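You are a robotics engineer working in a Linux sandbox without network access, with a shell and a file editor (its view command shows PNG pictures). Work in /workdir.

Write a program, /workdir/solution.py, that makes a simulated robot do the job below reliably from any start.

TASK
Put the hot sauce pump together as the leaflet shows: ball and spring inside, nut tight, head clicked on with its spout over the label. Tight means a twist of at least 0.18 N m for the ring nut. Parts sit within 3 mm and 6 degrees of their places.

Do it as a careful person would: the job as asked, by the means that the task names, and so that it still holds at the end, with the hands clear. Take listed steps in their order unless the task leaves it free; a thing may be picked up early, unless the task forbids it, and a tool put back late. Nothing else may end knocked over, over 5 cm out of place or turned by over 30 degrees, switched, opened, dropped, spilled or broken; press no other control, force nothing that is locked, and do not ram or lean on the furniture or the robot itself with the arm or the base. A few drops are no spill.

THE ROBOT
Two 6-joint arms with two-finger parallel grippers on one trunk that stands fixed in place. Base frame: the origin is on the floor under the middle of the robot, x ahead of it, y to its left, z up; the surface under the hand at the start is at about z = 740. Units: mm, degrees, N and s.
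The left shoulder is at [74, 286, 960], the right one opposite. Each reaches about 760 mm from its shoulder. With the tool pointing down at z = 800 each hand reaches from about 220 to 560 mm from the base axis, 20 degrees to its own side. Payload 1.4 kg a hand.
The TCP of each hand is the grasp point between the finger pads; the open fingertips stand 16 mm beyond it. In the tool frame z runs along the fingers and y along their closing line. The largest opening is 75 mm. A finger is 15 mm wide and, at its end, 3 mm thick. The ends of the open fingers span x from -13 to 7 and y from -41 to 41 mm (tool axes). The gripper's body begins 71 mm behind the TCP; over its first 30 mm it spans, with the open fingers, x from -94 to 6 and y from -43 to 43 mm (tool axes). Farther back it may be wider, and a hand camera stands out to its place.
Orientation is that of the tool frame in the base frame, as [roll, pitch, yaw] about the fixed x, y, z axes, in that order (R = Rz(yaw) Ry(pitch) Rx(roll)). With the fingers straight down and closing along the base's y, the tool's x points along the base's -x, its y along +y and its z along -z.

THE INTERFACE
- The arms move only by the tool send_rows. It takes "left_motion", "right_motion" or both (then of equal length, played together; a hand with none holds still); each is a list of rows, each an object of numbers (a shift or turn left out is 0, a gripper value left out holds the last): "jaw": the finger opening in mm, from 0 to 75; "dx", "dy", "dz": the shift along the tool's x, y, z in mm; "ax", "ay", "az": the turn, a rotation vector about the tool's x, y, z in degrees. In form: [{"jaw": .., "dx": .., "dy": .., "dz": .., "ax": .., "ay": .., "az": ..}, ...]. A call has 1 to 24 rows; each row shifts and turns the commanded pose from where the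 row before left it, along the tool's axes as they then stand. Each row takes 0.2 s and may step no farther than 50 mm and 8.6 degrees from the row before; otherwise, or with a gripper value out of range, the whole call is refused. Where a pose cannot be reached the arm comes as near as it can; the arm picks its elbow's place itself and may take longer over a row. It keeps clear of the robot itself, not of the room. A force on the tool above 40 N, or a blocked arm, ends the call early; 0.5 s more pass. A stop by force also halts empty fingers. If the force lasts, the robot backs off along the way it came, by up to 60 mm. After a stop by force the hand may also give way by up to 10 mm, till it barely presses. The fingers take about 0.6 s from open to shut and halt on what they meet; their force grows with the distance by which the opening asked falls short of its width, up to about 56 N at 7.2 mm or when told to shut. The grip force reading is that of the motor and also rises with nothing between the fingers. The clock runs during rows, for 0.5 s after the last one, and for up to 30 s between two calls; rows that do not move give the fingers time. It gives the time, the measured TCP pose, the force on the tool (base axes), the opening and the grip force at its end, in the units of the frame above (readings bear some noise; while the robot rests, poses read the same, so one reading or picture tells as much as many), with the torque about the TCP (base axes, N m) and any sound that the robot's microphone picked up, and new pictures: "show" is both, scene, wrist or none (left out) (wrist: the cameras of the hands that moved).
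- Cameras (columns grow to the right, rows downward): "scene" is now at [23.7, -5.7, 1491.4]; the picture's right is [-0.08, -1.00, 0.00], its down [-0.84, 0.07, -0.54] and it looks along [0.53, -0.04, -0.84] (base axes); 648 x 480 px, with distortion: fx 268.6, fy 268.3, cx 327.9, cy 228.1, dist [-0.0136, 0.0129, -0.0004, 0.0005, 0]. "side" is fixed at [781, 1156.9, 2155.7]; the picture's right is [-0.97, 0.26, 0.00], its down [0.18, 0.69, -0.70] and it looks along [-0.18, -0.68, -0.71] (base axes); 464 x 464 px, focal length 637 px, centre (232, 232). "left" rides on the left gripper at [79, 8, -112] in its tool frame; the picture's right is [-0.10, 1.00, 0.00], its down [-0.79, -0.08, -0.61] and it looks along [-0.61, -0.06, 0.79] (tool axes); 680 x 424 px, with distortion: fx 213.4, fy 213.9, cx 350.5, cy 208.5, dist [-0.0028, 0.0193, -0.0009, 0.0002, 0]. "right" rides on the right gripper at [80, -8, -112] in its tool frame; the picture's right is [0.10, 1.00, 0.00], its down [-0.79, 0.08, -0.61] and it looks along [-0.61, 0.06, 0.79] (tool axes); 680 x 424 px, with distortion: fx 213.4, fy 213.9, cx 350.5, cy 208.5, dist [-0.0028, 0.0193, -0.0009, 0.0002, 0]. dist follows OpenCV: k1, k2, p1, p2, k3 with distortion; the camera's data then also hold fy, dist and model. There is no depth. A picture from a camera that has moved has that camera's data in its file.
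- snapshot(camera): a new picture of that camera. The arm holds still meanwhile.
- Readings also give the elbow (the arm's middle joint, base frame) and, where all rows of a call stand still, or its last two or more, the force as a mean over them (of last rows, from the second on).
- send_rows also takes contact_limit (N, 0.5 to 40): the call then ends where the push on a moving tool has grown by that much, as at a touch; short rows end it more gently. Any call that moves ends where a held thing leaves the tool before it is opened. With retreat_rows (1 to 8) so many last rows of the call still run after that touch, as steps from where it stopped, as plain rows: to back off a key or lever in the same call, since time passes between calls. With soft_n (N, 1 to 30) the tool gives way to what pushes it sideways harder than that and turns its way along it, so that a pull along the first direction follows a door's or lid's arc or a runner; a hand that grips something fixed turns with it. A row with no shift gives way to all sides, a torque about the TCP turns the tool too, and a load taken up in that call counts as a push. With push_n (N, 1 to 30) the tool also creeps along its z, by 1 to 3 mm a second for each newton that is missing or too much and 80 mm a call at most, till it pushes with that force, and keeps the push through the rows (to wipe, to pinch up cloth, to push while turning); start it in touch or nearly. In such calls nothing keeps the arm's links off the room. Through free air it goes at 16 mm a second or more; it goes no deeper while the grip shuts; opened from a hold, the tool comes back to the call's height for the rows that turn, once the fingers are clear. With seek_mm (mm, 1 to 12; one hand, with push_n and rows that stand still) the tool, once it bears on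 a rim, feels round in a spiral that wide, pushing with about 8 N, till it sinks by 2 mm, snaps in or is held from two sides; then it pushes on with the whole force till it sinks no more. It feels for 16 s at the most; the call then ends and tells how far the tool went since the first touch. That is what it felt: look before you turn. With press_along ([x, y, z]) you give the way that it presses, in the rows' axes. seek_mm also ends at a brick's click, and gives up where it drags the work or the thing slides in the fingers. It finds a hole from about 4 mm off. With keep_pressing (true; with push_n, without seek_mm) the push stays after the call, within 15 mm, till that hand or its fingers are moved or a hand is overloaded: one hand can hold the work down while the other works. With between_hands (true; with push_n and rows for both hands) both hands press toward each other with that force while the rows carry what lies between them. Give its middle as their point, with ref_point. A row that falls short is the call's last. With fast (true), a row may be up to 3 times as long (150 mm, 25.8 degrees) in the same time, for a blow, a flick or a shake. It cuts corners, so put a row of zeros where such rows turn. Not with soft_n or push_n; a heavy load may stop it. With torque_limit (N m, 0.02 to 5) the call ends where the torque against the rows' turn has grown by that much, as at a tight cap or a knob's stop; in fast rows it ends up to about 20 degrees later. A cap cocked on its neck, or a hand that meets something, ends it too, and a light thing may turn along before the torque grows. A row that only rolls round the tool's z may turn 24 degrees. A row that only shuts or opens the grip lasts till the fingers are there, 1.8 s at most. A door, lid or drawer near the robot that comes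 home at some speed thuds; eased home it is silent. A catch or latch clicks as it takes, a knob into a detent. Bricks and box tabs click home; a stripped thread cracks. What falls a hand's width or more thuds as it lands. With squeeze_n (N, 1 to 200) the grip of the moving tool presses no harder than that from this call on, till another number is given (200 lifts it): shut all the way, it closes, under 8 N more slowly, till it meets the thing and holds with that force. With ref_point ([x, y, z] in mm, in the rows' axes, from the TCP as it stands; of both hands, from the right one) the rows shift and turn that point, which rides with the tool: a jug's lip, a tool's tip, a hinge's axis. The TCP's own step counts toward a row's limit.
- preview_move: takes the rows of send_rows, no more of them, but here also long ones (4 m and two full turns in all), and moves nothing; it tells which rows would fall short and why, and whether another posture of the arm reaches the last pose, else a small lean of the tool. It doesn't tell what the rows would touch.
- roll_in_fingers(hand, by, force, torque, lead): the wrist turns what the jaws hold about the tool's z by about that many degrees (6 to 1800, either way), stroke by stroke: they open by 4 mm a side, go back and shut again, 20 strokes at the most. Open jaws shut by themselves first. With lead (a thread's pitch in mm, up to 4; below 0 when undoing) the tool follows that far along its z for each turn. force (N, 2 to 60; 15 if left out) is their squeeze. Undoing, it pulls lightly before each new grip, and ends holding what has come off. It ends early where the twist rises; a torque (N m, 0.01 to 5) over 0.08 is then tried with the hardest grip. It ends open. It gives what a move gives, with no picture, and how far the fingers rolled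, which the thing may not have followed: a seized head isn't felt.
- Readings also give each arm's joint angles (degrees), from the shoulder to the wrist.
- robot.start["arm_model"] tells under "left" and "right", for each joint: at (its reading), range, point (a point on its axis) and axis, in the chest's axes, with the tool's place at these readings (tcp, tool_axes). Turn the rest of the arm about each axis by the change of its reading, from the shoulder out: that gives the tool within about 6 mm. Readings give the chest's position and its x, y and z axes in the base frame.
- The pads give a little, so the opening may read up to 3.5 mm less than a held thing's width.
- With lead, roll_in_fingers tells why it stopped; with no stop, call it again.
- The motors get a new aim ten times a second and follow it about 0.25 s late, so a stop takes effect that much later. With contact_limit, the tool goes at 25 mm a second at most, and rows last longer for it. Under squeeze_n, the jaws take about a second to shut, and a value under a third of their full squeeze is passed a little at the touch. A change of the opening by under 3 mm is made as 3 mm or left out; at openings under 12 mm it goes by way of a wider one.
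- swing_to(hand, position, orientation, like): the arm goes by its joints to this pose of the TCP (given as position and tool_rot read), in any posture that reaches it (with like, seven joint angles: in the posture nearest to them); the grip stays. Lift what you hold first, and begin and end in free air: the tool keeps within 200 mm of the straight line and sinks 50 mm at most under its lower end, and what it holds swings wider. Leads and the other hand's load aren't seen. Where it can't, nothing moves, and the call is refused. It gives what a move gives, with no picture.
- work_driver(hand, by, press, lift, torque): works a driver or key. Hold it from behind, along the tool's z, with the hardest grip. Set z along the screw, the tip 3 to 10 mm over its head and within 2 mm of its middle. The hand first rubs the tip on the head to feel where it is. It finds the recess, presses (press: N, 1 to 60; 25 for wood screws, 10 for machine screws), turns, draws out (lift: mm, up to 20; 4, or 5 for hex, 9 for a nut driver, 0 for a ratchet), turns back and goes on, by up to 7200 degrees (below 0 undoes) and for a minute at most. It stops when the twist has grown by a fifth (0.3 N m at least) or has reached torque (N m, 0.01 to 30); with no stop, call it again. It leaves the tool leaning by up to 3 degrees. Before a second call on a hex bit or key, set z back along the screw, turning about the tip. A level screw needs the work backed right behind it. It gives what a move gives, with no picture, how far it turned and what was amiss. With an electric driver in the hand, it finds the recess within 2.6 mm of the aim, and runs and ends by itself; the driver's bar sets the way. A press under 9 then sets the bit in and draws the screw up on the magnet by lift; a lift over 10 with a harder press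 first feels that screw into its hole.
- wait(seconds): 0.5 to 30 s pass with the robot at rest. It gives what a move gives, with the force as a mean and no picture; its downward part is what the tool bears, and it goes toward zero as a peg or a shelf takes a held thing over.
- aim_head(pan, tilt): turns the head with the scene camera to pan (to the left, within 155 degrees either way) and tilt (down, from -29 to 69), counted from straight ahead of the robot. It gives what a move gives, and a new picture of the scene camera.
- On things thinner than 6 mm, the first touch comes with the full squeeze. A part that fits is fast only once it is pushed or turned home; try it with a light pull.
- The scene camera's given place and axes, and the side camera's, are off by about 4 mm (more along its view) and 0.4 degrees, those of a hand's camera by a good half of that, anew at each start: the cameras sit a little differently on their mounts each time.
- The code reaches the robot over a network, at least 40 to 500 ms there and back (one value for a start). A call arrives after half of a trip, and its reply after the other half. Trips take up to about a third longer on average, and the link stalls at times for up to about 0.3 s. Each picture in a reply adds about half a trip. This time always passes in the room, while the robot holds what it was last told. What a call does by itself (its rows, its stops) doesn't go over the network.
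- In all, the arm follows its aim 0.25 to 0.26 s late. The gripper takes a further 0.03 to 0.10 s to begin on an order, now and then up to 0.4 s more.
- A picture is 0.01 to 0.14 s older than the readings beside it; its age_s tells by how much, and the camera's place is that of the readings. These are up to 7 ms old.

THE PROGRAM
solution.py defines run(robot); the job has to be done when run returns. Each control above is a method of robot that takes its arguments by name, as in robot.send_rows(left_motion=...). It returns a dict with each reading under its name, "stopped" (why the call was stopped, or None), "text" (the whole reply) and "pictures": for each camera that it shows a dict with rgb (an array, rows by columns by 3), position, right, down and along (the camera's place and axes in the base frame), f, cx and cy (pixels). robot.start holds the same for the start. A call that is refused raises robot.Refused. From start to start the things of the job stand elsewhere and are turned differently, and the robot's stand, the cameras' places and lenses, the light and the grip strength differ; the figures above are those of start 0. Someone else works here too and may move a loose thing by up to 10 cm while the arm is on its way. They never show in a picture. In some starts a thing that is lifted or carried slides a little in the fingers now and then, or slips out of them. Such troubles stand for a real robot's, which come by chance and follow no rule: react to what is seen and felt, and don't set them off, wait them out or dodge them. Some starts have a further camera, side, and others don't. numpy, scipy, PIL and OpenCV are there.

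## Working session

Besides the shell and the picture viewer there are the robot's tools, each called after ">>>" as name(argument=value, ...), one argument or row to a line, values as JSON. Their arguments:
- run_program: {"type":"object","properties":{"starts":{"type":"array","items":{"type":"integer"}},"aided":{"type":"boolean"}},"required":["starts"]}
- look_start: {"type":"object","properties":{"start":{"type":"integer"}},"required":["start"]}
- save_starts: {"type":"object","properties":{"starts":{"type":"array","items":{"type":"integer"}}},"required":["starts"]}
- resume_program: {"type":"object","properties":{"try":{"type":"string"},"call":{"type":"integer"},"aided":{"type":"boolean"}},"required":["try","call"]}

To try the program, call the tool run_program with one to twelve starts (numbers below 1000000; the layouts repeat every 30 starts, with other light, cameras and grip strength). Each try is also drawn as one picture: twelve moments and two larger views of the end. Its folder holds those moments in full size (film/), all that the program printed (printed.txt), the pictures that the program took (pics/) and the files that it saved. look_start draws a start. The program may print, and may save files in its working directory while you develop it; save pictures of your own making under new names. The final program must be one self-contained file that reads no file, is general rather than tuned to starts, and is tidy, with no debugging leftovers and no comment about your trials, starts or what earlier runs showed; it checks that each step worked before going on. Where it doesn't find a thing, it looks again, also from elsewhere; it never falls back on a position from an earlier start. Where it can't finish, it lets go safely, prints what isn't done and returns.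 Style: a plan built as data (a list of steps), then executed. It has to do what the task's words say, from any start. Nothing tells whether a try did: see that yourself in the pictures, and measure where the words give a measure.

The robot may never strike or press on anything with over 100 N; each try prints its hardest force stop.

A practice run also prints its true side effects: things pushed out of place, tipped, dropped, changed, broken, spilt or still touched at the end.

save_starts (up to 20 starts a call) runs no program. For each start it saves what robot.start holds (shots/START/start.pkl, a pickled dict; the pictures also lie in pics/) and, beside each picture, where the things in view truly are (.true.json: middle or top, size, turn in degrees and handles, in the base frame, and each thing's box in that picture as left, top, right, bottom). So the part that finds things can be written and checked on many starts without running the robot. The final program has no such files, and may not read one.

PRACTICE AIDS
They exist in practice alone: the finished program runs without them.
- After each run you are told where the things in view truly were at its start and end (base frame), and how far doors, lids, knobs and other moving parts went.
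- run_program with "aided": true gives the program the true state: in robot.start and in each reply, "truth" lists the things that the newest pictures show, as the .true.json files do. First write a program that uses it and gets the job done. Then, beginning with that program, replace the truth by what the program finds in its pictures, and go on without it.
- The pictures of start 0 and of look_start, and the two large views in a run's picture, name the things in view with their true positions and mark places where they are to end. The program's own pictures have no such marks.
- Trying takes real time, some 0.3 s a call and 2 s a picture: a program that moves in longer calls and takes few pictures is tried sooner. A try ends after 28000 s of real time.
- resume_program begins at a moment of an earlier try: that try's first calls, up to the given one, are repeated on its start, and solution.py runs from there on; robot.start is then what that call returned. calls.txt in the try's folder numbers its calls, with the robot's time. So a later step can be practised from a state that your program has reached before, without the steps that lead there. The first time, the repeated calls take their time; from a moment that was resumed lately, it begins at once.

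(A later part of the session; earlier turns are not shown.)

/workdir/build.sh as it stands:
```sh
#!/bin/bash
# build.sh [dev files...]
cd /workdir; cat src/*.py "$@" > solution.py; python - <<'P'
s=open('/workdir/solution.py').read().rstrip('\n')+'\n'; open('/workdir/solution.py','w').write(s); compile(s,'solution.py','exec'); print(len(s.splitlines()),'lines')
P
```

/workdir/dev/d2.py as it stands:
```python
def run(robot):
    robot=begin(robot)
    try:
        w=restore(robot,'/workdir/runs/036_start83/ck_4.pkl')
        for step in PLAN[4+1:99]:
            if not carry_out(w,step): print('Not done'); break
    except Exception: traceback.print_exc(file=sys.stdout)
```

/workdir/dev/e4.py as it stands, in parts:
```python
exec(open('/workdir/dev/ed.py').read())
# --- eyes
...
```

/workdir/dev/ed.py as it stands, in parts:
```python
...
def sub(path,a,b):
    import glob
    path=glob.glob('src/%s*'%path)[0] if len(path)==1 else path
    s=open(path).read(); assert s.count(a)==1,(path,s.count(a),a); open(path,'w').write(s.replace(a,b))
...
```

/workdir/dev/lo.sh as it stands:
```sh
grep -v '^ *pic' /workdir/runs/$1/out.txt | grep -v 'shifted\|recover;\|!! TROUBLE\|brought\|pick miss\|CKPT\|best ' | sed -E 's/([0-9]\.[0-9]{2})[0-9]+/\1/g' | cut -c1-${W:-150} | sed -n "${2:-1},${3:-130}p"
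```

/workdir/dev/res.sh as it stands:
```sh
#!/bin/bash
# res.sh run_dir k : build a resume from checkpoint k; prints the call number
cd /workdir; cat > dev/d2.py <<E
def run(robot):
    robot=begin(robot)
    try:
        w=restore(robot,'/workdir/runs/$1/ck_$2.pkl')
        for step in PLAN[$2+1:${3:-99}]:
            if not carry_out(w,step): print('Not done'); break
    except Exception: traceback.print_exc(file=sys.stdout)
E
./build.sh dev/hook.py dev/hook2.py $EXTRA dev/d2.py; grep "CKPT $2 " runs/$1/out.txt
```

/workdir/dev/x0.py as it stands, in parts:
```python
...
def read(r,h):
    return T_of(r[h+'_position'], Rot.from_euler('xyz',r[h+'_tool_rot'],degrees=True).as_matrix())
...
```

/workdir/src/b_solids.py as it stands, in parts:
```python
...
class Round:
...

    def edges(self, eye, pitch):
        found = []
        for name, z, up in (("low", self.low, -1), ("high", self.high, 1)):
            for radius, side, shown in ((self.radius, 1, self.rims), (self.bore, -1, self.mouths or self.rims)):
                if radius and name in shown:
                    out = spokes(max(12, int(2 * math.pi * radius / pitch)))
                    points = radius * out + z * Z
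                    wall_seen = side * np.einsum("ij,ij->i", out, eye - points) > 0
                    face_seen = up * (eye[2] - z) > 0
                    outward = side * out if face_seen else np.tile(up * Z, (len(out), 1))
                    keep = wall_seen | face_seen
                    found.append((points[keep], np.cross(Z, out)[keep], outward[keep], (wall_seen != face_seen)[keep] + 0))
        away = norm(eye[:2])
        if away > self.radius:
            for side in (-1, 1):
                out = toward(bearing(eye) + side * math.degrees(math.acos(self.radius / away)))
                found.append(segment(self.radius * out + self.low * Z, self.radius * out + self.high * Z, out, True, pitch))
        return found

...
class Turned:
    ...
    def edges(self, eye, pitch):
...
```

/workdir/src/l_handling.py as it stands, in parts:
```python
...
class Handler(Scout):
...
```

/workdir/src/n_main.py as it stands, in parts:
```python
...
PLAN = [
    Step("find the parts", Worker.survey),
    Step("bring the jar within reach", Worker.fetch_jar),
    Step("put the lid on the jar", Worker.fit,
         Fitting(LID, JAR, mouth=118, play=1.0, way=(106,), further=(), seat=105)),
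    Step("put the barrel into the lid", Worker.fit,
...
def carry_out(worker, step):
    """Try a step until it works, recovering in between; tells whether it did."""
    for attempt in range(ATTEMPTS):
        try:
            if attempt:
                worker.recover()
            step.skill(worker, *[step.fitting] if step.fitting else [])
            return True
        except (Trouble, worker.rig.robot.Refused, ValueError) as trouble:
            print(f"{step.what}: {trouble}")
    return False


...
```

```bash
cd /workdir && cat dev/ed.py && python - <<'E'
exec(open('/workdir/dev/ed.py').read())
sub('b','''    def edges(self, eye, pitch):
        found = []
        for solid in self.solids:''','''    def edges(self, eye, pitch):
        found = [(*np.zeros((3, 0, 3)), np.zeros(0, int))]
        for solid in self.solids:''')
sub('n','''        except (Trouble, worker.rig.robot.Refused, ValueError) as trouble:''','''        except Exception as trouble:''')
E
cat src/e_view.py src/i_eyes.py; cat dev/hook.py dev/hook2.py dev/d1.py; grep -n "CKPT" runs/038_start77/out.txt
```

```text
import os; os.chdir('/workdir')
def sub(path,a,b):
    import glob
    path=glob.glob('src/%s*'%path)[0] if len(path)==1 else path
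    s=open(path).read(); assert s.count(a)==1,(path,s.count(a),a); open(path,'w').write(s.replace(a,b))
def cut(path,a,b,new):
    import glob
    path=glob.glob('src/%s*'%path)[0] if len(path)==1 else path
    s=open(path).read(); i=s.index(a); j=s.index(b,i) if b else len(s); open(path,'w').write(s[:i]+new+s[j:])
# --------------------------------------------------------------------------- fitting shapes to pictures

EDGE_NOISE = 0.45       # px
OUTLINE_BIAS = 0.25     # px by which blur may swell or shrink a whole outline
WIRY_BIAS = 2.0         # the same for an outline of texture
FARFETCHED = 6.0        # standard deviations from the expected pose beyond which a fit is not believed


def sampled(image, pixels):
    """The image's values at any array of pixel places."""
    places = np.asarray(pixels, np.float32).reshape(-1, 2)
    rows = np.zeros((len(places) // 512 + 1, 512, 2), np.float32)
    rows.reshape(-1, 2)[:len(places)] = places
    values = cv2.remap(image, rows, None, cv2.INTER_LINEAR).reshape((-1,) + image.shape[2:])
    return values[:len(places)].reshape(np.shape(pixels)[:-1] + image.shape[2:])


def step_up(value, threshold, softness):
    return np.clip(0.5 + (value - threshold) / (2 * softness), 0, 1)


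def disc(size):
    return cv2.getStructuringElement(cv2.MORPH_ELLIPSE, (size, size))


class View:
    """One picture of a hand's camera. Points are given in the camera's frame."""

    def __init__(self, picture):
        self.focal = np.array([picture["f"], picture.get("fy", picture["f"])], float)
        self.centre = np.array([picture["cx"], picture["cy"]], float)
        self.lens = np.array(picture.get("dist", np.zeros(5)), float)
        self.colour = cv2.GaussianBlur(picture["rgb"].astype(np.float32), (0, 0), 0.7)
        self.slope = np.dstack([cv2.Sobel(self.colour, -1, *order, ksize=1) / 2 for order in ((1, 0), (0, 1))])
        self.busy = np.sqrt(2 * (self.slope ** 2).mean(2))
        self.knee = max(2.2, 2.5 * float(np.median(self.busy)))
        self.free = np.ones(self.busy.shape, np.uint8)

    def texture(self, contrast):
        """Near 1 in and between edges of this contrast that lie close together, near 0 on smooth or blue surfaces."""
        not_blue = cv2.dilate(step_up(self.colour[..., 0] / (self.colour[..., 2] + 1), 0.78, 0.08), np.ones((3, 3)))
        edgy = not_blue * self.busy ** 2 / (self.busy ** 2 + (contrast * self.knee) ** 2)
        closed = cv2.morphologyEx(edgy, cv2.MORPH_CLOSE, disc(7))
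        return cv2.GaussianBlur(closed, (0, 0), 0.8)

    @cached_property
    def wiry(self):
        return self.texture(2.5)

    def pixels(self, points):
        p = points[..., :2] / np.maximum(points[..., 2:], 1.0)
        x, y = p[..., :1], p[..., 1:]
        k1, k2, p1, p2, k3 = self.lens
        r = np.minimum(x * x + y * y, 5.0)
        skew = np.concatenate([2 * p1 * x * y + p2 * (r + 2 * x * x), p1 * (r + 2 * y * y) + 2 * p2 * x * y], -1)
        return (p * (1 + r * (k1 + r * (k2 + r * k3))) + skew) * self.focal + self.centre

    def cover(self, hulls):
        """Leave out the parts of the picture that show these convex pieces."""
        for hull in hulls:
            cv2.fillConvexPoly(self.free, cv2.convexHull(np.round(self.pixels(hull)).astype(np.int32)), 0)
        self.free = cv2.erode(self.free, np.ones((5, 5), np.uint8))

    def shows(self, points):
        pixels = np.round(self.pixels(points)).astype(int)
        inside = (points[..., 2] > 20) & (pixels >= 4).all(-1) & (pixels < np.array(self.free.shape[::-1]) - 4).all(-1)
        inside &= np.linalg.norm(points[..., :2], axis=-1) < 2 * points[..., 2]
        pixels[~inside] = 0
        return inside & (self.free[pixels[..., 1], pixels[..., 0]] > 0)

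    def strength(self, pixels, normals, outline, tint):
        """How much of an edge lies across each normal, at each of the places given for it (edge, place, 2)."""
        if tint is WIRY:
            inner, outer = (sampled(self.wiry, pixels + beyond * normals) for beyond in (0.3, 2.3))
            return 8 * self.knee * np.maximum(inner - outer, 0)
        dx, dy = sampled(self.slope[..., :3], pixels), sampled(self.slope[..., 3:], pixels)
        nx, ny = normals[..., :1], normals[..., 1:]
        across, along = dx * nx + dy * ny, dy * nx - dx * ny
        value = np.sqrt((across ** 2).mean(-1)) - 0.7 * np.sqrt((along ** 2).mean(-1))
        return np.where(outline & (across @ np.array(tint, np.float32) > 0), 0, np.maximum(value, 0))


@dataclass
class Edges:
    """A shape's edge points that a view should show."""
    points: np.ndarray
    pixels: np.ndarray
    normals: np.ndarray
    outline: np.ndarray
    share: float


def edges_in(view, shape, pose, blockers=(), spacing=2.5):
    eye = inverse(pose)[:3, 3]
    points, tangents, outward, outline = shape.edges(eye, max(1.0, spacing * norm(eye) / view.focal[0]))
    facing = shape.depth(eye, points + 0.15 * outward + 0.3 * unit(eye - points)) < 0.05
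    points, tangents, outward, outline = points[facing], tangents[facing], outward[facing], outline[facing]
    outline = outline > (shape.depth(eye, eye + 3 * (points + 0.7 * outward - eye)) > 0.05)
    if shape.tint is WIRY:
        points, tangents, outward, outline = points[outline], tangents[outline], outward[outline], outline[outline]
    ahead = carry(pose, points)
    seen = view.shows(ahead)
    for other, back in blockers:
        if seen.any():
            seen[seen] = other.depth(back[:3, 3], carry(back, ahead[seen])) < 0.8
    pixels = view.pixels(ahead[seen])
    normals = unit(view.pixels(carry(pose, points[seen] + 0.1 * tangents[seen])) - pixels)[:, ::-1] * (-1, 1)
    side = ((view.pixels(carry(pose, points[seen] + 0.1 * outward[seen])) - pixels) * normals).sum(1)
    return Edges(points[seen], pixels, normals * np.sign(side)[:, None], outline[seen], seen.sum() / max(len(seen), 1))


def nearest_edges(view, edges, tint, reach):
    """For each edge point the offset along its normal to the likeliest edge in the picture, and its weight."""
    offsets = np.arange(-math.ceil(2.5 * reach) - 1, math.ceil(2.5 * reach) + 2.0)
    places = edges.pixels[:, None] + offsets[:, None] * edges.normals[:, None]
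    value = view.strength(places, edges.normals[:, None], edges.outline[:, None], tint)
    inner = value[:, 1:-1]
    weight = ((inner >= value[:, :-2]) & (inner > value[:, 2:])) * inner ** 2 / (inner ** 2 + view.knee ** 2)
    i, j = np.arange(len(value)), (weight * np.exp(-0.5 * (offsets[1:-1] / reach) ** 2)).argmax(1)
    a, b, c = value[i, j], value[i, j + 1], value[i, j + 2]
    return offsets[j + 1] + np.clip(0.5 * (a - c) / np.minimum(a - 2 * b + c, -1e-6), -0.5, 0.5), weight[i, j]


def pixel_rates(view, edges, pose):
    """How far each edge point moves along its normal as the pose is nudged."""
    ahead = carry(pose, edges.points)
    lateral = edges.normals * view.focal / ahead[:, 2:]
    rates = np.c_[lateral, -(lateral * ahead[:, :2]).sum(1) / ahead[:, 2]]
    return np.c_[rates, np.radians(np.cross(ahead - pose[:3, 3], rates))]


@dataclass
class Fit:
    """A shape fitted to a view. For a step s from the expected pose, its misfit is s.weight.s - 2 pull.s."""
    pose: np.ndarray
    score: float = 0.0
    weight: np.ndarray = None
    pull: np.ndarray = None
    edges: Edges = None
    surprise: float = 0.0       # standard deviations from the expected pose


def fit_from(view, shape, pose, expected, spread, blockers, reaches):
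    prior = np.zeros((7, 7))
    prior[:6, :6], prior[6, 6] = np.linalg.inv(spread), (WIRY_BIAS if shape.tint is WIRY else OUTLINE_BIAS) ** -2
    bias = 0.0
    for reach in reaches:
        edges = edges_in(view, shape, pose, blockers)
        if len(edges.points) < 6:
            return Fit(pose)
        offsets, strength = nearest_edges(view, edges, shape.tint, reach)
        rates, step = np.c_[pixel_rates(view, edges, pose), edges.outline], np.r_[np.zeros(6), bias]
        so_far = np.r_[gap(pose, expected), 0.0]
        for _ in range(3):
            weights = strength / (1 + ((rates @ step - offsets) / (0.6 * reach)) ** 2) / EDGE_NOISE ** 2
            weight, pull = rates.T @ (rates * weights[:, None]), rates.T @ (weights * offsets)
            step = np.linalg.solve(weight + prior, pull - prior @ so_far)
        pose, bias = nudged(pose, step[:6]), step[6]
    surprise = math.sqrt(gap(pose, expected) @ prior[:6, :6] @ gap(pose, expected))
    if surprise > FARFETCHED:
        return Fit(expected, edges=edges)
    score = float(np.mean(strength * np.exp(-0.5 * ((rates @ step - offsets) / (0.9 if shape.tint is WIRY else 0.6)) ** 2)))
    pull = pull + weight @ so_far
    through_bias = weight[:6, 6] / (weight[6, 6] + prior[6, 6])
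    weight, pull = weight[:6, :6] - np.outer(through_bias, weight[6, :6]), pull[:6] - through_bias * pull[6]
    return Fit(pose, score, weight, pull, edges, surprise)


def likely_shifts(view, shape, pose, spread, blockers):
    """The likeliest nudges of the pose, within its spread, that slide the shape's image onto edges."""
    edges = edges_in(view, shape, pose, blockers, 4.0)
    if len(edges.points) < 5:
        return []
    middle = carry(pose, edges.points).mean(0)
    rates = pixel_rates(view, Edges(np.tile(edges.points.mean(0), (2, 1)), None, np.eye(2), None, 1), pose)
    scatter = rates @ spread @ rates.T + 0.3 * np.eye(2)
    reach = np.minimum(3.2 * np.sqrt(np.diag(scatter)), 45.0)
    if reach.max() < 3.5:
        return [np.zeros(6)]
    stride = 1.0 if reach.max() < 15 or middle[2] > 12 * np.ptp(edges.points, axis=0).max() else 1.5
    grid = np.stack(np.meshgrid(*[stride * np.arange(-int(r / stride), int(r / stride) + 1) for r in reach]), -1)
    pick = slice(None, None, len(edges.points) // 90 + 1)
    value = view.strength(edges.pixels[pick, None, None] + grid, edges.normals[pick, None, None],
                          edges.outline[pick, None, None], shape.tint)
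    value = cv2.GaussianBlur((value / (value + 1.5 * view.knee)).mean(0), (0, 0), 0.9)
    value *= np.exp(-0.02 * np.einsum("...i,ij,...j", grid, np.linalg.inv(scatter), grid))
    peaks = np.argwhere(value == ndimage.maximum_filter(value, 5))
    peaks = sorted(map(tuple, peaks), key=lambda p: -value[p])[:3]
    return [spread @ rates.T @ np.linalg.solve(scatter, grid[p]) for p in peaks if value[p] >= 0.6 * value[peaks[0]]]


def fit_shape(view, shape, expected, spread, blockers=()):
    """The best fit of a shape whose pose is expected with this covariance."""
    edges = edges_in(view, shape, expected, blockers, 6.0)
    if len(edges.points) < 4:
        return Fit(expected)
    rates = pixel_rates(view, edges, expected)
    doubt = math.sqrt(np.einsum("ij,jk,ik->i", rates, spread, rates).max())
    widest = min(doubt, 0.08 * np.ptp(edges.pixels, axis=0).max())
    reaches = [r for r in (6, 4, 3, 2) if r < 1.5 * widest] + [1.4, 1, 1]
    fits = [fit_from(view, shape, nudged(expected, step), expected, spread, blockers, reaches)
            for step in likely_shifts(view, shape, expected, spread, blockers)]
    return max(fits + [Fit(expected, edges=edges)], key=lambda fit: fit.score)


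# --------------------------------------------------------------------------- looking

TRACKING_RANGE = 430.0


class Eyes:
    def __init__(self, rig, world):
        self.rig, self.world = rig, world
        self.finger_fits = dict.fromkeys(HANDS, 0)
        self.view, self.scores, self.open_view = None, {}, {}
        self.ignored = {LEAFLET}
        for hand in HANDS:
            picture = rig.reply["pictures"][hand]
            axes = Rotation.from_matrix(np.c_[picture["right"], picture["down"], picture["along"]]).as_matrix()
            seat = inverse(rig.read_pose(hand)) @ frame(picture["position"], axes)
            world.put(camera_of(hand), world.pose(hand) @ seat, CAMERA_SEAT, hand)

    def develop(self, hand):
        """The hand's picture in the latest reply, with its own gripper left out."""
        world, opening = self.world, self.rig.width(hand)
        view = View(self.rig.reply["pictures"][hand])
        if self.finger_fits[hand] < 4 and opening > 70:
            fit = world.fit(view, hand, hand, finger_outline(opening))
            if fit.score > 0.55:
                world.absorb(hand, hand, fit)
                self.finger_fits[hand] += 1
        view.cover([carry(inverse(world.nodes[camera_of(hand)].pose), hull) for hull in gripper_hulls(opening)])
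        if opening > 70:
            self.open_view[hand] = view
        return view

    def study(self, hand, ignore=None):
        """Bring what is known up to date from the latest picture; gives the score of each thing that it should show."""
        world = self.world
        self.view, self.scores = self.develop(hand), {}
        for name in world.known():
            eye = inverse(world.seen_from(name, camera_of(hand))[0])[:3, 3]
            edge_on = name == JAR and eye[2] < KINDS[JAR].height + 20
            if name not in self.ignored and name != ignore and norm(eye) < TRACKING_RANGE and not edge_on:
                self.track(hand, name)
        return self.scores

    def track(self, hand, name, closely=False):
        """Fit a thing where it is expected; if it is loose and fits badly there, also a little way off.
        A held thing looks the same in every picture, so its fit counts only when asked for or when it has slid."""
        world, parent = self.world, self.world.nodes[name].parent
        fit, news = world.fit(self.view, hand, name), closely or parent != hand
        if fit.edges is None or fit.edges.share < 0.2:
            return
        if (fit.score < 0.68 or fit.surprise > 3.5) and parent not in KINDS:
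            strict = world.cov.copy()
            steepness = unit(world.pose(camera_of(hand))[:3, 3] - world.pose(name)[:3, 3])[2]
            world.slacken(name, 1.0 if parent else min(steepness / 0.55, 1.0) ** 2)
            if parent != hand and max(self.scores.values(), default=0) < 0.68:
                world.slacken(hand)
            shifted = world.fit(self.view, hand, name)
            turned = norm(gap(shifted.pose, world.seen_from(name, camera_of(hand))[0])[3:]) if parent == hand else 0.0
            if shifted.score > max(fit.score + (0.08 if fit.surprise < 3.5 else -0.02), np.interp(turned, (3, 12), (0.48, 0.62))):
                fit, news = shifted, True
            else:
                world.cov = strict
        self.scores[name] = fit.score
        if news and fit.score > GOOD_FIT:
            world.absorb(hand, name, fit)

    def look(self, hand):
        self.rig.hold(hand, show="wrist")
        return self.study(hand)



# ======================= development hooks
import sys, os, pickle, time, traceback
np.set_printoptions(precision=2, suppress=True, linewidth=170)
NAME={'steel sauce jar':JAR,'pump lid':LID,'pump barrel':BARREL,'valve ball':BALL,'pump spring':SPRING,'pump plunger':PLUNGER,'ring nut':NUT,'portion collar':COLLAR,'spout head':HEAD,'drying board':BOARD,'pump leaflet':LEAFLET}
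def tpose(t):
    T=frame([*t['centre'][:2],t['foot_top_z'][0]],turn(Z*t['yaw']))
    if t['name']=='pump leaflet': return T@frame([0,-96.5,0])
    return T@frame([0,42.5,0]) if t['name']=='spout head' else T
import types
_m=sys.modules['sol']=types.ModuleType('sol')
for _k,_v in list(globals().items()):
    if isinstance(_v,type) and _v.__module__==__name__: _v.__module__='sol'; setattr(_m,_k,_v)
class Dev: studying=False; n=0; calls=0; truth={}; log=[]; fits={}; worker=None; keep=True
class Proxy:
    def __init__(s,r): s._r=r; s.start=r.start; s.Refused=r.Refused; s.upd(r.start)
    def upd(s,x):
        for t in x.get('truth',[]) or []: Dev.truth[NAME.get(t['name'],t['name'])]=t
    def __getattr__(s,k):
        f=getattr(s._r,k)
        def g(**a):
            Dev.calls+=1; x=f(**a); s.upd(x)
            import re
            m=re.findall(r'(?im)^.*(?:sound|heard|click|thud|crack).*$',x.get('text',''))
            if m: print('   SOUND',m)
            if x.get('stopped'): print('   STOPPED',k,x['stopped'])
            return x
        return g
def tt(*names): return ' | '.join('%s %s z%s yaw%s tilt%s'%(n,[int(c) for c in Dev.truth[n]['centre'][:2]],[int(c) for c in Dev.truth[n]['foot_top_z']],Dev.truth[n]['yaw'],Dev.truth[n]['tilt']) for n in names if n in Dev.truth)
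Candidate.__repr__=lambda c:'(%d %d %d m%.2f s%.2f%s)'%(*c.pose[:3,3],c.match,c.score,(' L',' I')[int(c.pose[2,2]<-.7)]*int(is_fallen(c.pose))+(' P%d'%angle_between(c.pose[:3,2],Z))*(c.spread is PROPPED))
def _note(self,*a): print('  [%d %.0fs]'%(Dev.calls,self.rig.reply['clock']),*a); sys.stdout.flush()
Scout.note=_note
_fit=World.fit
def _f(self,view,hand,name,shape=None):
    f=_fit(self,view,hand,name,shape)
    if name not in Dev.fits or not Dev.studying: Dev.fits[name]=f
    elif f.score>max(Dev.fits[name].score+.07,.5): print('      shifted',name,'%.2f->%.2f'%(Dev.fits[name].score,f.score),gap(f.pose,Dev.fits[name].pose)); Dev.fits[name]=f
    return f
World.fit=_f
_study=Eyes.study
def _s(self,hand,*a,**k):
    Dev.fits={}; Dev.n+=1
    if Dev.keep: pickle.dump((hand,{k:v for k,v in self.rig.reply.items() if k!='pictures'}|{'pictures':{hand:self.rig.reply['pictures'][hand]}},self.world),open('w%03d.pkl'%Dev.n,'wb'))
    Dev.studying=True; r=_study(self,hand,*a,**k); v=self.view; Dev.studying=False
    im=cv2.resize((255*(v.colour[:,:,::-1]/255.)**.75).astype(np.uint8),None,fx=2,fy=2,interpolation=cv2.INTER_CUBIC)
    for n,f in Dev.fits.items():
        if f.edges is None: continue
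        for p in f.edges.pixels*2+.5: cv2.circle(im,tuple((p*8).astype(int)),7,(0,255,0) if f.score>GOOD_FIT else (255,0,255),-1,cv2.LINE_AA,3)
    cv2.imwrite('o%03d.jpg'%Dev.n,im[::-1,::-1],[1,88])
    print('    pic',Dev.n,hand[0],' '.join('%s %.2f'%x for x in self.scores.items())); return r
Eyes.study=_s
def _bare(v):
    v=copy.copy(v); v.__dict__={k:x for k,x in v.__dict__.items() if k in ('focal','centre','lens','free')}; return v
def ckpt(w,tag):
    r=w.rig.robot; w.rig.robot=None; v=w.eyes.view; w.eyes.view=None; ov=w.eyes.open_view; w.eyes.open_view={h:_bare(x) for h,x in ov.items()}
    pickle.dump(w,open('ck_%s.pkl'%tag,'wb')); w.rig.robot=r; w.eyes.view=v; w.eyes.open_view=ov; print('CKPT',tag,'call',Dev.calls); sys.stdout.flush()
def restore(robot,path):
    w=pickle.load(open(path,'rb')); w.rig.robot=robot; w.planner.__dict__.setdefault('failed',[]); w.planner.margins=AMPLE; w.finder.__dict__.setdefault('misses',{n:[] for n in KINDS}); return w
def begin(robot):
    sys.stdout=open('out.txt','w',buffering=1); return Proxy(robot)
def from_truth(w):
    for n,t in Dev.truth.items():
        if n in KINDS and n not in w.world.known(): w.world.put(n,tpose(t),ON_TABLE)
_sag=Rig.learn_sag
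def _ls(self,hand):
    0 and print('      sag goal',self.goal[hand].round(0),'short',self.goal[hand]-self.world.joints[hand]-self.world.error[hand][:6],'trim',self.trim[hand]); _sag(self,hand)
Rig.learn_sag=_ls
def refresh(w):
    w.rig.hold('right',show='both')
    for n in w.world.known():
        if w.world.nodes[n].parent is None and n in Dev.truth and norm(tpose(Dev.truth[n])[:2,3]-w.world.pose(n)[:2,3])>25: print('MOVED',n); w.world.put(n,tpose(Dev.truth[n]),ON_TABLE)


_carry_out=carry_out
def carry_out(worker,step):
    print('=====',step.what); t=time.process_time(); r=_carry_out(worker,step)
    n=step.fitting.part if step.fitting else HEAD if 'spout' in step.what else JAR
    print('  TRUTH',tt(*(KINDS if step in (PLAN[0],PLAN[-1]) else dict.fromkeys([n,JAR,PLUNGER if n in (NUT,COLLAR,HEAD) else n,NUT if 'nut' in step.what else n]))).replace(' | ','\n     | ' if step in (PLAN[0],PLAN[-1]) else ' | '),'cpu %.0f'%(time.process_time()-t))
    if step is PLAN[0]: print('  FOUND',' | '.join('%s %s'%(k,worker.world.pose(k)[:2,3].round()) for k in worker.world.known()))
    if step in PLAN: ckpt(worker,str(PLAN.index(step)))
    return r
for _c,_k,_i in ((Handler,'pick',0),(Handler,'set_down',1),(Handler,'drag_jar',None)):
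    def _w(f=getattr(_c,_k),k=_k,i=_i):
        def g(self,*a,**kw):
            try: return f(self,*a,**kw)
            finally: print('   after',k,tt(JAR if i is None else a[i]))
        return g
    setattr(_c,_k,_w())
_ti=Trouble.__init__
def _tinit(s,*a): _ti(s,*a); print('  !! TROUBLE',*a,'@',' < '.join(f.name for f in traceback.extract_stack()[-2:-8:-1] if f.name not in ('g','_s')))
Trouble.__init__=_tinit
_rec=Handler.recover
def _r2(self):
    e=sys.exc_info(); print('  recover; truth:',tt(*[n for n in KINDS if n not in (LEAFLET,BOARD)])); return _rec(self)
Handler.recover=_r2
_run=run
def run(robot):
    robot=begin(robot)
    try: _run(robot)
    except Exception: traceback.print_exc(file=sys.stdout)
98:CKPT 1 call 82
133:CKPT 2 call 107
196:CKPT 3 call 166
216:CKPT 4 call 186
```

```bash
cd /workdir && cat >> dev/hook2.py <<'E'
def _traced(f):
    def g(*a):
        try: return f(*a)
        except Trouble: raise
        except Exception: print('  !! EXC'); traceback.print_exc(file=sys.stdout); raise
    return g
for _st in PLAN: _st.skill=_traced(_st.skill)
Handler.recover=_traced(Handler.recover)
E
bash dev/res.sh 038_start77 4; ls runs/038_start77 | grep -v -E '^(o|w)[0-9]' ; wc -l runs/038_start77/calls.txt; sed -n '644,648p;828,836p' runs/038_start77/calls.txt | cut -c1-200; sed -n '205,240p' runs/038_start77/out.txt | cut -c1-200
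```

```text
2718 lines
CKPT 4 call 186
calls.txt
ck_1.pkl
ck_2.pkl
ck_3.pkl
ck_4.pkl
film
film.png
out.txt
pics
printed.txt
solution.py
864 runs/038_start77/calls.txt
644 2027.2 s send_rows
645 2030.4 s send_rows
646 2033.4 s send_rows
647 2034.6 s send_rows
648 2036.6 s send_rows
828 2708.7 s send_rows
829 2712.4 s send_rows
830 2718.0 s send_rows
831 2719.1 s swing_to
832 2721.9 s send_rows
833 2723.8 s send_rows
834 2728.2 s send_rows
835 2729.2 s swing_to
836 2732.0 s send_rows
   after pick ball [534, -451] z[737, 757] yaw60.0 tilt107
    pic 110 r lid 0.60 board 0.64 nut 0.13 barrel 0.65 spring 0.08 ball 0.70
    pic 111 r lid 0.68 nut 0.11 barrel 0.73 spring 0.06
  [179 2700s] brought 128 [-0.64 -0.82 -2.67 -0.37  0.27 -0.07]
    pic 112 r lid 0.67 nut 0.10 head 0.93 barrel 0.79 spring 0.00
  [180 2705s] brought 108 [-0.28  0.85 -0.89 -0.04  0.02 -0.02]
    pic 113 r lid 0.67 nut 0.12 barrel 0.78
    pic 114 r lid 0.72 nut 0.26 head 0.84 barrel 0.86 plunger 0.58
  [186 2722s] inside ball 0.63739973 112.78781
  [186 2722s] confirm ball True None [-0.28  0.87  0.    0.04 -0.   -0.32]
  TRUTH ball [534, -451] z[737, 757] yaw60.0 tilt107 | jar [295, 41] z[740, 853] yaw-5.0 tilt0 cpu 2
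CKPT 4 call 186
===== put the spring into the barrel
  [186 2722s] fit spring right 16.9857320445429 10.0
    pic 115 r board 0.66 nut 0.12 spring 0.07
    pic 116 r board 0.63 nut 0.16 spring 0.07
    pic 117 r board 0.64 nut 0.13 spring 0.07
  !! TROUBLE the spring is not where it was @ give_lost < expect < close_on < pick < install
   after pick spring [546, -151] z[766, 811] yaw-89.0 tilt10
put the spring into the barrel: the spring is not where it was
  recover; truth: lid [552, -95] z[739, 795] yaw-121.0 tilt10 | jar [295, 41] z[740, 853] yaw-5.0 tilt0 | nut [469, -55] z[737, 776] yaw102.0 tilt164 | head [515, 213] z[740, 769] yaw116.0 tilt0 | col
    pic 118 r board 0.63 nut 0.13
    pic 119 l board 0.48 nut 0.15
    pic 120 r board 0.58 nut 0.00
    pic 121 r board 0.58 nut 0.16
    pic 122 r board 0.67 nut 0.25
      shifted nut 0.21->0.62 [ 1.44 -1.8  -9.19  1.64  2.72 -1.31]
    pic 123 r board 0.58 nut 0.62
  [208 2784s] found spring [(481 -54 751 m0.17 s0.46 L), (446 -25 751 m0.17 s0.42 L), (642 -150 751 m0.17 s0.31 L), (484 -72 740 m0.19 s0.30), (439 -42 740 m0.19 s0.29), (481 -27 740 m0.17 s0.27), (67
    pic 124 l board 0.45 nut 0.41 plunger 0.50
    pic 125 r lid 0.56 nut 0.37 head 0.88 barrel 0.76
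    pic 126 r nut 0.42 head 0.86
    pic 127 r lid 0.66 board 0.65 nut 0.35 head 0.81 barrel 0.79
Traceback (most recent call last):
  File "solution.py", line 2718, in run
    if not carry_out(w,step): print('Not done'); break
```

>>> resume_program(
  try="038_start77",
  call=832,
  aided=true,
)

```text
start 77: the program ran to its end; ended at 4364 s after 467 calls; force stops 0; side effects: none; picture: runs/039_start77/film.png
truly, at the start (base frame, mm): steel sauce jar middle [511.0, -22.0, 796.0], turned -3.0 degrees; pump lid middle [594.0, 153.0, 755.0], turned -101.0 degrees; pump barrel middle [483.0, -387.0, 792.0], turned 108.0 degrees; valve ball middle [533.0, -375.0, 747.0], turned -78.0 degrees; pump spring middle [596.0, -224.0, 774.0], turned -71.0 degrees; pump plunger middle [394.0, -113.0, 780.0], turned 32.0 degrees; portion collar middle [445.0, 161.0, 747.0], turned -2.0 degrees; ring nut middle [388.0, -199.0, 750.0], turned 0.0 degrees; spout head middle [313.0, -13.0, 754.0], turned -29.0 degrees; drying board middle [610.0, -217.0, 762.0], turned -116.0 degrees
truly, at the end (base frame, mm): steel sauce jar middle [295.0, 42.0, 796.0], turned -6.0 degrees; pump lid middle [295.0, 42.0, 860.0], turned 174.0 degrees; portion collar middle [295.0, 41.0, 889.0], turned -5.0 degrees; ring nut middle [295.0, 42.0, 871.0], turned -8.0 degrees; spout head middle [290.0, 0.0, 926.0], turned -6.0 degrees
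```

```bash
cd /workdir && W=220 bash dev/lo.sh 039_start77 | head -150
```

```text
===== put the spring into the barrel
  [0 2722s] fit spring right 16.98 10.0
   after pick 
put the spring into the barrel: the spring is not where it was
  [22 2784s] found spring [(580 -159 751 m0.19 s0.48 L), (678 -171 751 m0.17 s0.46 L), (598 -123 751 m0.19 s0.40 L), (629 -145 751 m0.17 s0.40 L), (484 -75 740 m0.19 s0.29), (595 -133 739 m0.18 s0.29), (462 -41 739 m0.17
  [28 2799s] found spring [(679 -169 751 m0.17 s0.52 L), (580 -157 751 m0.19 s0.47 L), (597 -123 751 m0.19 s0.40 L), (645 -150 751 m0.17 s0.39 L), (484 -75 740 m0.19 s0.30), (463 -41 739 m0.17 s0.28), (652 -135 740 m0.19
put the spring into the barrel: neither hand can move the spring
  [39 2830s] found spring [(635 -149 751 m0.16 s0.54 L), (665 -165 751 m0.16 s0.52 L), (601 -290 751 m0.16 s0.43 L), (636 -311 751 m0.16 s0.28 L), (625 -318 740 m0.19 s0.19), (607 -117 740 m0.14 s0.18), (652 -135 740 m0.
  [45 2845s] found spring [(635 -149 751 m0.16 s0.54 L), (658 -162 751 m0.16 s0.51 L), (601 -290 751 m0.16 s0.43 L), (635 -311 751 m0.16 s0.29 L), (625 -318 740 m0.19 s0.20), (580 -297 740 m0.12 s0.20), (607 -117 740 m0.
put the spring into the barrel: neither hand can move the spring
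  [56 2876s] found spring [(638 -151 751 m0.15 s0.64 L), (670 -170 751 m0.15 s0.61 L), (628 -150 751 m0.15 s0.61 L), (589 -129 751 m0.15 s0.50 L), (622 -318 740 m0.17 s0.21), (565 -291 740 m0.15 s0.16), (643 -132 740 m0.
  [62 2890s] found spring [(637 -152 751 m0.15 s0.64 L), (627 -149 751 m0.15 s0.63 L), (671 -171 751 m0.15 s0.62 L), (590 -129 751 m0.15 s0.49 L), (622 -318 740 m0.17 s0.21), (565 -291 740 m0.15 s0.16), (643 -132 740 m0.
put the spring into the barrel: neither hand can move the spring
  [73 2921s] found spring [(617 -141 751 m0.16 s0.54 L), (656 -162 751 m0.16 s0.52 L), (639 -308 751 m0.14 s0.36 L), (604 -295 751 m0.14 s0.30 L), (474 -64 739 m0.16 s0.28), (610 -117 740 m0.17 s0.25), (652 -135 740 m0.1
  [79 2935s] found spring [(618 -141 751 m0.16 s0.52 L), (651 -159 751 m0.16 s0.52 L), (640 -308 751 m0.14 s0.37 L), (610 -294 751 m0.14 s0.32 L), (496 -69 740 m0.16 s0.26), (610 -117 740 m0.17 s0.25), (652 -135 740 m0.1
put the spring into the barrel: neither hand can move the spring
  [90 2970s] found spring [(468 -77 751 m0.23 s0.41 L), (474 -36 751 m0.23 s0.39 L), (478 -59 751 m0.20 s0.32 L), (458 -29 751 m0.20 s0.31 L), (487 -63 740 m0.14 s0.31), (478 -27 740 m0.16 s0.27), (649 -135 740 m0.18 s0.
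  [100 3006s] found spring [(449 -72 751 m0.31 s0.38 L), (487 -38 751 m0.31 s0.37 L), (473 -35 751 m0.28 s0.30 L), (483 -64 739 m0.17 s0.32), (479 -65 751 m0.28 s0.28 L), (469 -21 740 m0.13 s0.29), (523 -234 740 m0.23 s0
put the spring into the barrel: neither hand can move the spring
  [114 3051s] found spring [(492 -50 751 m0.29 s0.37 L), (452 -51 751 m0.29 s0.37 L), (476 -64 739 m0.19 s0.36), (452 -74 751 m0.28 s0.32 L), (474 -40 751 m0.28 s0.30 L), (362 92 740 m0.20 s0.31), (580 -132 740 m0.25 s0.
  [124 3086s] found spring [(455 -60 751 m0.32 s0.33 L), (487 -36 751 m0.32 s0.33 L), (478 -34 751 m0.30 s0.33 L), (477 -71 751 m0.30 s0.33 L), (483 -62 739 m0.20 s0.34), (362 90 740 m0.20 s0.26), (364 -39 740 m0.22 s0.0
  [142 3140s] found spring [(243 19 857 m0.39 s0.65), (244 20 857 m0.37 s0.64), (237 -12 868 m0.60 s0.38 L), (230 -54 868 m0.60 s0.37 L), (257 116 740 m0.32 s0.38), (244 27 857 m0.33 s0.35), (471 -32 739 m0.34 s0.27), (2
  [142 3140s] fit spring left 15.82 0.0
  [152 3174s] grip 23.0 28.6
   after pick 
  [166 3220s] inside spring 0.69 97.59
  [166 3220s] confirm spring True None [-0.2   0.39  0.   -0.03 -0.04 -0.2 ]
  TRUTH  cpu 54
===== put the plunger into the barrel
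  [166 3220s] relay plunger right 48.39 [ 340.   -109.62] 90.0
   after pick 
put the plunger into the barrel: the plunger is not where it was
  [192 3321s] found plunger [(321 -120 753 m0.52 s0.64 L), (225 -128 753 m0.49 s0.34 L), (250 -20 739 m0.22 s0.30), (359 66 740 m0.22 s0.30), (389 -14 753 m0.36 s0.25 L), (217 52 871 m0.39 s0.23 L), (310 -126 740 m0.26 s
  [192 3321s] relay plunger right 53.92 [ 305.03 -129.81] 105.00
  [200 3364s] grip 12.8 34.5
   after pick 
  [207 3389s] set down [ 3.46  1.97  5.63  0.14 -1.21 -0.16]
  [208 3392s] set down [ 8.01  4.32  7.07 -0.26 -3.46  0.08]
   after set_down 
  [211 3400s] relay plunger right 46.86 [ 370. -180.] 68.0
  [225 3449s] grip 12.8 34.7
   after pick 
  [231 3471s] set down [-0.71  1.59  0.67  0.32 -0.11  0.39]
   after set_down 
  [234 3478s] fit plunger right 16.81 10.0
  [242 3502s] grip 13.0 38.3
   after pick 
  [257 3557s] confirm plunger True 0.60 [-0.61 -1.11  0.1   0.65  0.33  0.07]
  TRUTH  cpu 51
===== set the ring nut on the neck
  [257 3557s] relay nut right 62.03 [ 364.75 -189.09] 140.0
  [266 3600s] grip 48.1 39.6
   after pick nut [455, -51] z[771, 793] yaw102.0 tilt180
  [273 3623s] set down [-0.82  0.12 -0.6  -0.01  0.34 -0.13]
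   after set_down nut [369, -183] z[734, 795] yaw151.0 tilt90
  [276 3631s] relay nut left 50.25 [ 370. -240.] 50.0
  [289 3670s] grip 48.4 39.7
   after pick nut [368, -181] z[763, 825] yaw150.0 tilt90
  [296 3693s] set down [-2.15 -0.42  2.42  0.16  0.01 -0.29]
  [297 3696s] set down [-1.86 -0.15 -0.04  0.21 -0.01 -0.2 ]
   after set_down nut [363, -243] z[740, 761] yaw-41.0 tilt0
  [300 3704s] fit nut right 18.36 9.99
  [312 3742s] grip 48.8 39.7
   after pick nut [362, -244] z[773, 794] yaw-41.0 tilt0
  [328 3803s] confirm nut True 0.33 [-0.05  0.25  0.    0.01 -0.01 -0.  ]
  TRUTH nut [295, 41] z[870, 891] yaw3.0 tilt0 | jar [295, 41] z[740, 853] yaw-5.0 tilt0 | plunger [295, 40] z[845, 926] yaw-92.0 tilt0 cpu 22
===== tighten the ring nut
  [341 3859s] rolled 200.0 23.33 
  [347 3890s] rolled 200.0 21.66 
  [355 3932s] rolled 200.0 20.00 
  [363 3972s] rolled 200.0 18.33 
  [371 4011s] rolled 200.0 16.66 
   STOPPED roll_in_fingers the twist at the wrist rose to the torque asked for
  [377 4040s] rolled 76.0 16.03 
   STOPPED roll_in_fingers the twist at the wrist rose to the torque asked for
  [388 4092s] rolled 0.0 16.03 
  TRUTH jar [295, 42] z[740, 853] yaw-6.0 tilt0 | nut [295, 42] z[861, 882] yaw-8.0 tilt0 cpu 6
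===== put the portion collar over the rod
  [391 4102s] fit collar left 20.89 10.0
  [402 4140s] grip 22.5 27.4
   after pick collar [387, 236] z[773, 787] yaw33.0 tilt0
   STOPPED send_rows stopped in row 3 (left hand): it sank and bears again, or is held from two sides; the commanded pose is now the measured one
  [431 4242s] confirm collar True 0.64 [ 2.12  1.03  2.93 -1.31 -1.15  0.05]
  TRUTH collar [295, 42] z[882, 896] yaw-4.0 tilt0 | jar [295, 42] z[740, 853] yaw-6.0 tilt0 | plunger [295, 42] z[845, 926] yaw-95.0 tilt0 cpu 5
===== click the head on
  [431 4242s] fit head left 18.98 9.99
  [439 4265s] grip 36.9 57.6
   after pick head [513, 214] z[770, 801] yaw116.0 tilt1
  [455 4336s] pressed 10 [-0.6, -0.3, 11.7] 
  [456 4339s] pressed 16 [-1.4, 0.6, 16.7] 
  [457 4341s] pressed 21 [-1.8, 1.4, 20.8] 
   SOUND ['heard: snap']
  [458 4343s] pressed 25 [0.1, -0.1, 23.1]  snap
  TRUTH head [290, 0] z[911, 941] yaw-6.0 tilt0 | jar [295, 42] z[740, 853] yaw-6.0 tilt0 | plunger [294, 42] z[845, 926] yaw-95.0 tilt0 cpu 3
===== turn the spout over the label
  [465 4358s] spout [ 2.4  -0.87  0.04  0.9  -0.13  0.48] 66.25
  TRUTH head [290, 0] z[911, 941] yaw-6.0 tilt0 | jar [295, 42] z[740, 853] yaw-6.0 tilt0 | plunger [294, 42] z[845, 926] yaw-95.0 tilt0 cpu 0
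===== take the hands away
  TRUTH lid [295, 42] z[845, 875] yaw174.0 tilt0
     | board [610, -217] z[740, 784] yaw-116.0 tilt0
     | jar [295, 42] z[740, 853] yaw-6.0 tilt0
     | leaflet [829, -74] z[740, 1005] yaw-92.0 tilt0
     | nut [295, 42] z[861, 882] yaw-8.0 tilt0
     | head [290, 0] z[911, 941] yaw-6.0 tilt0
     | collar [295, 41] z[882, 896] yaw-5.0 tilt0
     | barrel [295, 42] z[774, 878] yaw54.0 tilt0
     | plunger [294, 42] z[845, 926] yaw-95.0 tilt0
     | spring [295, 43] z[805, 845] yaw-148.0 tilt0 cpu 0
```

View /workdir/runs/039_start77/film.png

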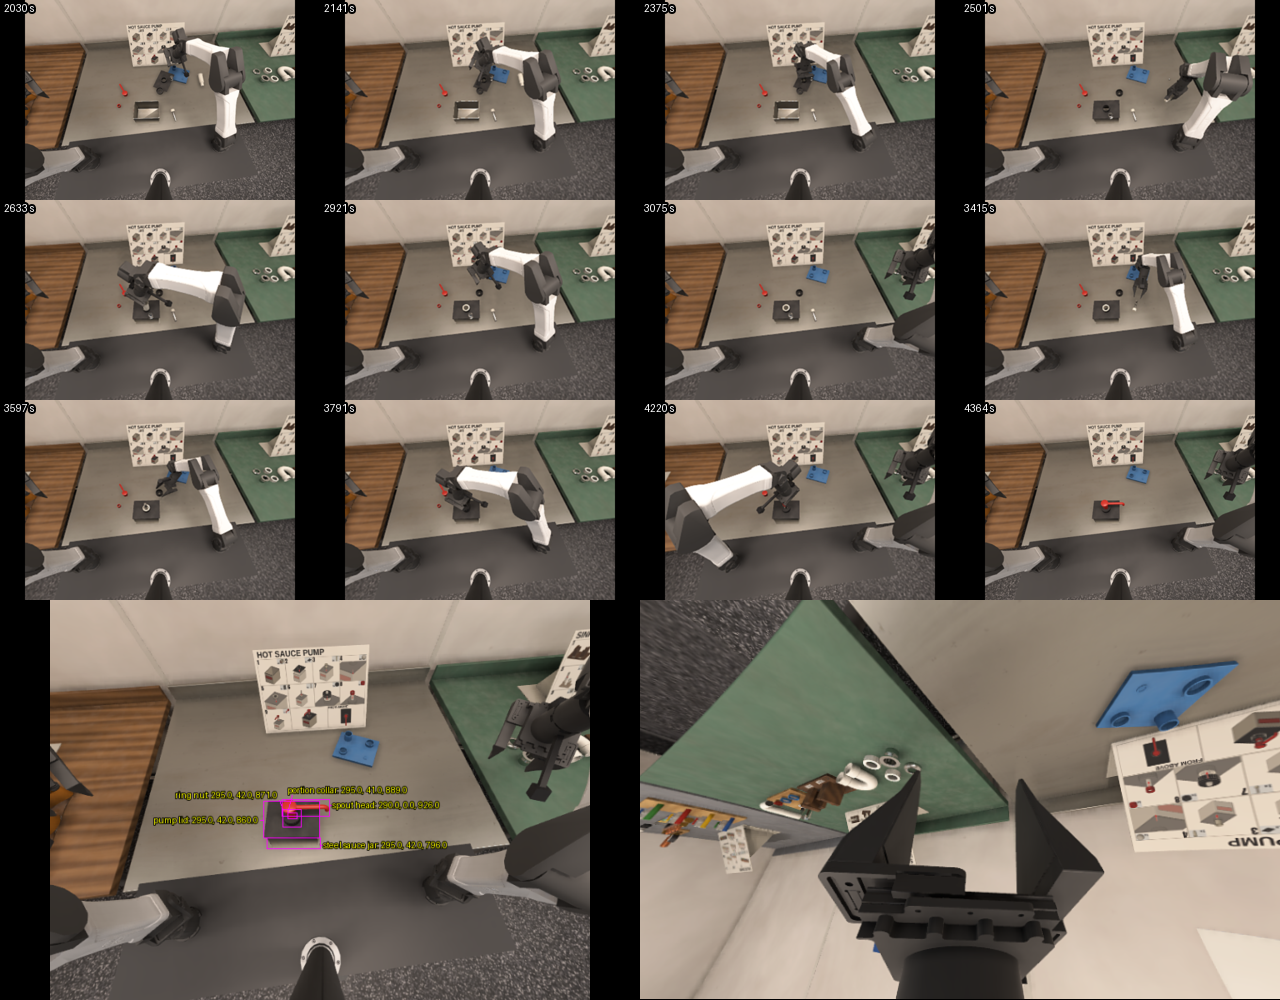

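```bash
cd /workdir && cat dev/ef.sh && cat dev/ef.py | head -70; grep -n "found spring\|best spring" runs/039_start77/out.txt | cut -c1-200; grep -h "best " runs/0[23]*/out.txt | sed 's/.*best //' | sort | awk '{print}' | cut -c1-60 | grep -v -E "^(lid|jar|board)" | awk '{n=$1; m=$5; s=$6; sub("m","",m); sub("s","",s); sub("\\)","",s); if (s+0.25*m<0.72) print}' | head -120
```

```text
cd /workdir; export OMP_NUM_THREADS=1 OPENBLAS_NUM_THREADS=1; (python dev/ef.py $1 0 2 > v/e0.txt 2>&1 & python dev/ef.py $1 1 2 > v/e1.txt 2>&1; wait); cat v/e0.txt v/e1.txt | sort -n > v/${2:-e}.txt; grep -c ' ok ' v/${2:-e}.txt; grep -v ' ok ' v/${2:-e}.txt | cut -c1-150
# ef.py part k n : run the finder on episodes
__name__='x'; exec(open('/workdir/dev/ep.py').read())
E=pickle.load(open('/workdir/dev/ep.pkl','rb')); want=sys.argv[1].split(','); k,N=int(sys.argv[2]),int(sys.argv[3])
for i,(run,name,pics,old) in list(enumerate(E))[k::N]:
    if name not in want and want!=['all'] and str(i) not in want: continue
    w,shots,tr=load(run,pics); t=tr[name]; p=true_middle(w,tr,name); t0=time.time()
    if name in w.known(): continue
    F=Finder(w); f=F.candidates(name,shots,p+(40,30,0),NEARBY)
    if f and f[0].score<=SURE_FIT: f=[F.reconsidered(name,f[:3],shots)]+f
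    def good(c):
        tilt=angle_between(c.pose[:3,2],Z); tt_=t['tilt']
        if name in (SPRING,COLLAR): tilt,tt_=min(tilt,180-tilt),min(tt_,180-tt_)
        return norm(middle(name,c.pose)-p)<14 and (name==BALL or abs(tilt-tt_)<25)
    ok=bool(f) and good(f[0]) and f[0].rating()>LEAST_RATING
    print(i,'ok ' if ok else 'BAD',run,name,'n%d'%len(pics),'tilt',t['tilt'],'%.0fs'%(time.time()-t0),' '.join('[%s%.2f %.2f%s]'%('*'*good(c),c.match,c.score,'LI'[int(c.pose[2,2]<-.7)]*int(is_fallen(c.pose))+('P%d'%angle_between(c.pose[:3,2],Z))*(c.spread is PROPPED)) for c in f[:4]),flush=True)
17:  [22 2784s] found spring [(580 -159 751 m0.19 s0.48 L), (678 -171 751 m0.17 s0.46 L), (598 -123 751 m0.19 s0.40 L), (629 -145 751 m0.17 s0.40 L), (484 -75 740 m0.19 s0.29), (595 -133 739 m0.18 s0.
22:  [28 2799s] found spring [(679 -169 751 m0.17 s0.52 L), (580 -157 751 m0.19 s0.47 L), (597 -123 751 m0.19 s0.40 L), (645 -150 751 m0.17 s0.39 L), (484 -75 740 m0.19 s0.30), (463 -41 739 m0.17 s0.2
23:  [28 2799s] best spring (682 -173 751 m0.17 s0.53 L)
33:  [39 2830s] found spring [(635 -149 751 m0.16 s0.54 L), (665 -165 751 m0.16 s0.52 L), (601 -290 751 m0.16 s0.43 L), (636 -311 751 m0.16 s0.28 L), (625 -318 740 m0.19 s0.19), (607 -117 740 m0.14 s0
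38:  [45 2845s] found spring [(635 -149 751 m0.16 s0.54 L), (658 -162 751 m0.16 s0.51 L), (601 -290 751 m0.16 s0.43 L), (635 -311 751 m0.16 s0.29 L), (625 -318 740 m0.19 s0.20), (580 -297 740 m0.12 s0
39:  [45 2845s] best spring (651 -160 751 m0.16 s0.70 L)
49:  [56 2876s] found spring [(638 -151 751 m0.15 s0.64 L), (670 -170 751 m0.15 s0.61 L), (628 -150 751 m0.15 s0.61 L), (589 -129 751 m0.15 s0.50 L), (622 -318 740 m0.17 s0.21), (565 -291 740 m0.15 s0
54:  [62 2890s] found spring [(637 -152 751 m0.15 s0.64 L), (627 -149 751 m0.15 s0.63 L), (671 -171 751 m0.15 s0.62 L), (590 -129 751 m0.15 s0.49 L), (622 -318 740 m0.17 s0.21), (565 -291 740 m0.15 s0
55:  [62 2890s] best spring (637 -152 751 m0.15 s0.64 L)
66:  [73 2921s] found spring [(617 -141 751 m0.16 s0.54 L), (656 -162 751 m0.16 s0.52 L), (639 -308 751 m0.14 s0.36 L), (604 -295 751 m0.14 s0.30 L), (474 -64 739 m0.16 s0.28), (610 -117 740 m0.17 s0.
71:  [79 2935s] found spring [(618 -141 751 m0.16 s0.52 L), (651 -159 751 m0.16 s0.52 L), (640 -308 751 m0.14 s0.37 L), (610 -294 751 m0.14 s0.32 L), (496 -69 740 m0.16 s0.26), (610 -117 740 m0.17 s0.
72:  [79 2935s] best spring (588 -130 751 m0.16 s0.63 L)
83:  [90 2970s] found spring [(468 -77 751 m0.23 s0.41 L), (474 -36 751 m0.23 s0.39 L), (478 -59 751 m0.20 s0.32 L), (458 -29 751 m0.20 s0.31 L), (487 -63 740 m0.14 s0.31), (478 -27 740 m0.16 s0.27), 
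88:  [100 3006s] found spring [(449 -72 751 m0.31 s0.38 L), (487 -38 751 m0.31 s0.37 L), (473 -35 751 m0.28 s0.30 L), (483 -64 739 m0.17 s0.32), (479 -65 751 m0.28 s0.28 L), (469 -21 740 m0.13 s0.29),
89:  [100 3006s] best spring (487 -36 751 m0.31 s0.44 L)
99:  [114 3051s] found spring [(492 -50 751 m0.29 s0.37 L), (452 -51 751 m0.29 s0.37 L), (476 -64 739 m0.19 s0.36), (452 -74 751 m0.28 s0.32 L), (474 -40 751 m0.28 s0.30 L), (362 92 740 m0.20 s0.31), 
105:  [124 3086s] found spring [(455 -60 751 m0.32 s0.33 L), (487 -36 751 m0.32 s0.33 L), (478 -34 751 m0.30 s0.33 L), (477 -71 751 m0.30 s0.33 L), (483 -62 739 m0.20 s0.34), (362 90 740 m0.20 s0.26),
106:  [124 3086s] best spring (483 -28 751 m0.32 s0.35 L)
124:  [142 3140s] found spring [(243 19 857 m0.39 s0.65), (244 20 857 m0.37 s0.64), (237 -12 868 m0.60 s0.38 L), (230 -54 868 m0.60 s0.37 L), (257 116 740 m0.32 s0.38), (244 27 857 m0.33 s0.35), (471 
125:  [142 3140s] best spring (243 19 857 m0.39 s0.65)
barrel (525 -259 754 m0.78 s0.34 L)
nut (469 -54 770 m0.72 s0.51 I P168)
spring (483 -28 751 m0.32 s0.35 L)
spring (487 -36 751 m0.31 s0.44 L)
spring (497 -162 764 m0.74 s0.48 L)
spring (506 -151 764 m0.73 s0.43 L)
spring (588 -130 751 m0.16 s0.63 L)
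spring (637 -152 751 m0.15 s0.64 L)
spring (682 -173 751 m0.17 s0.53 L)
```

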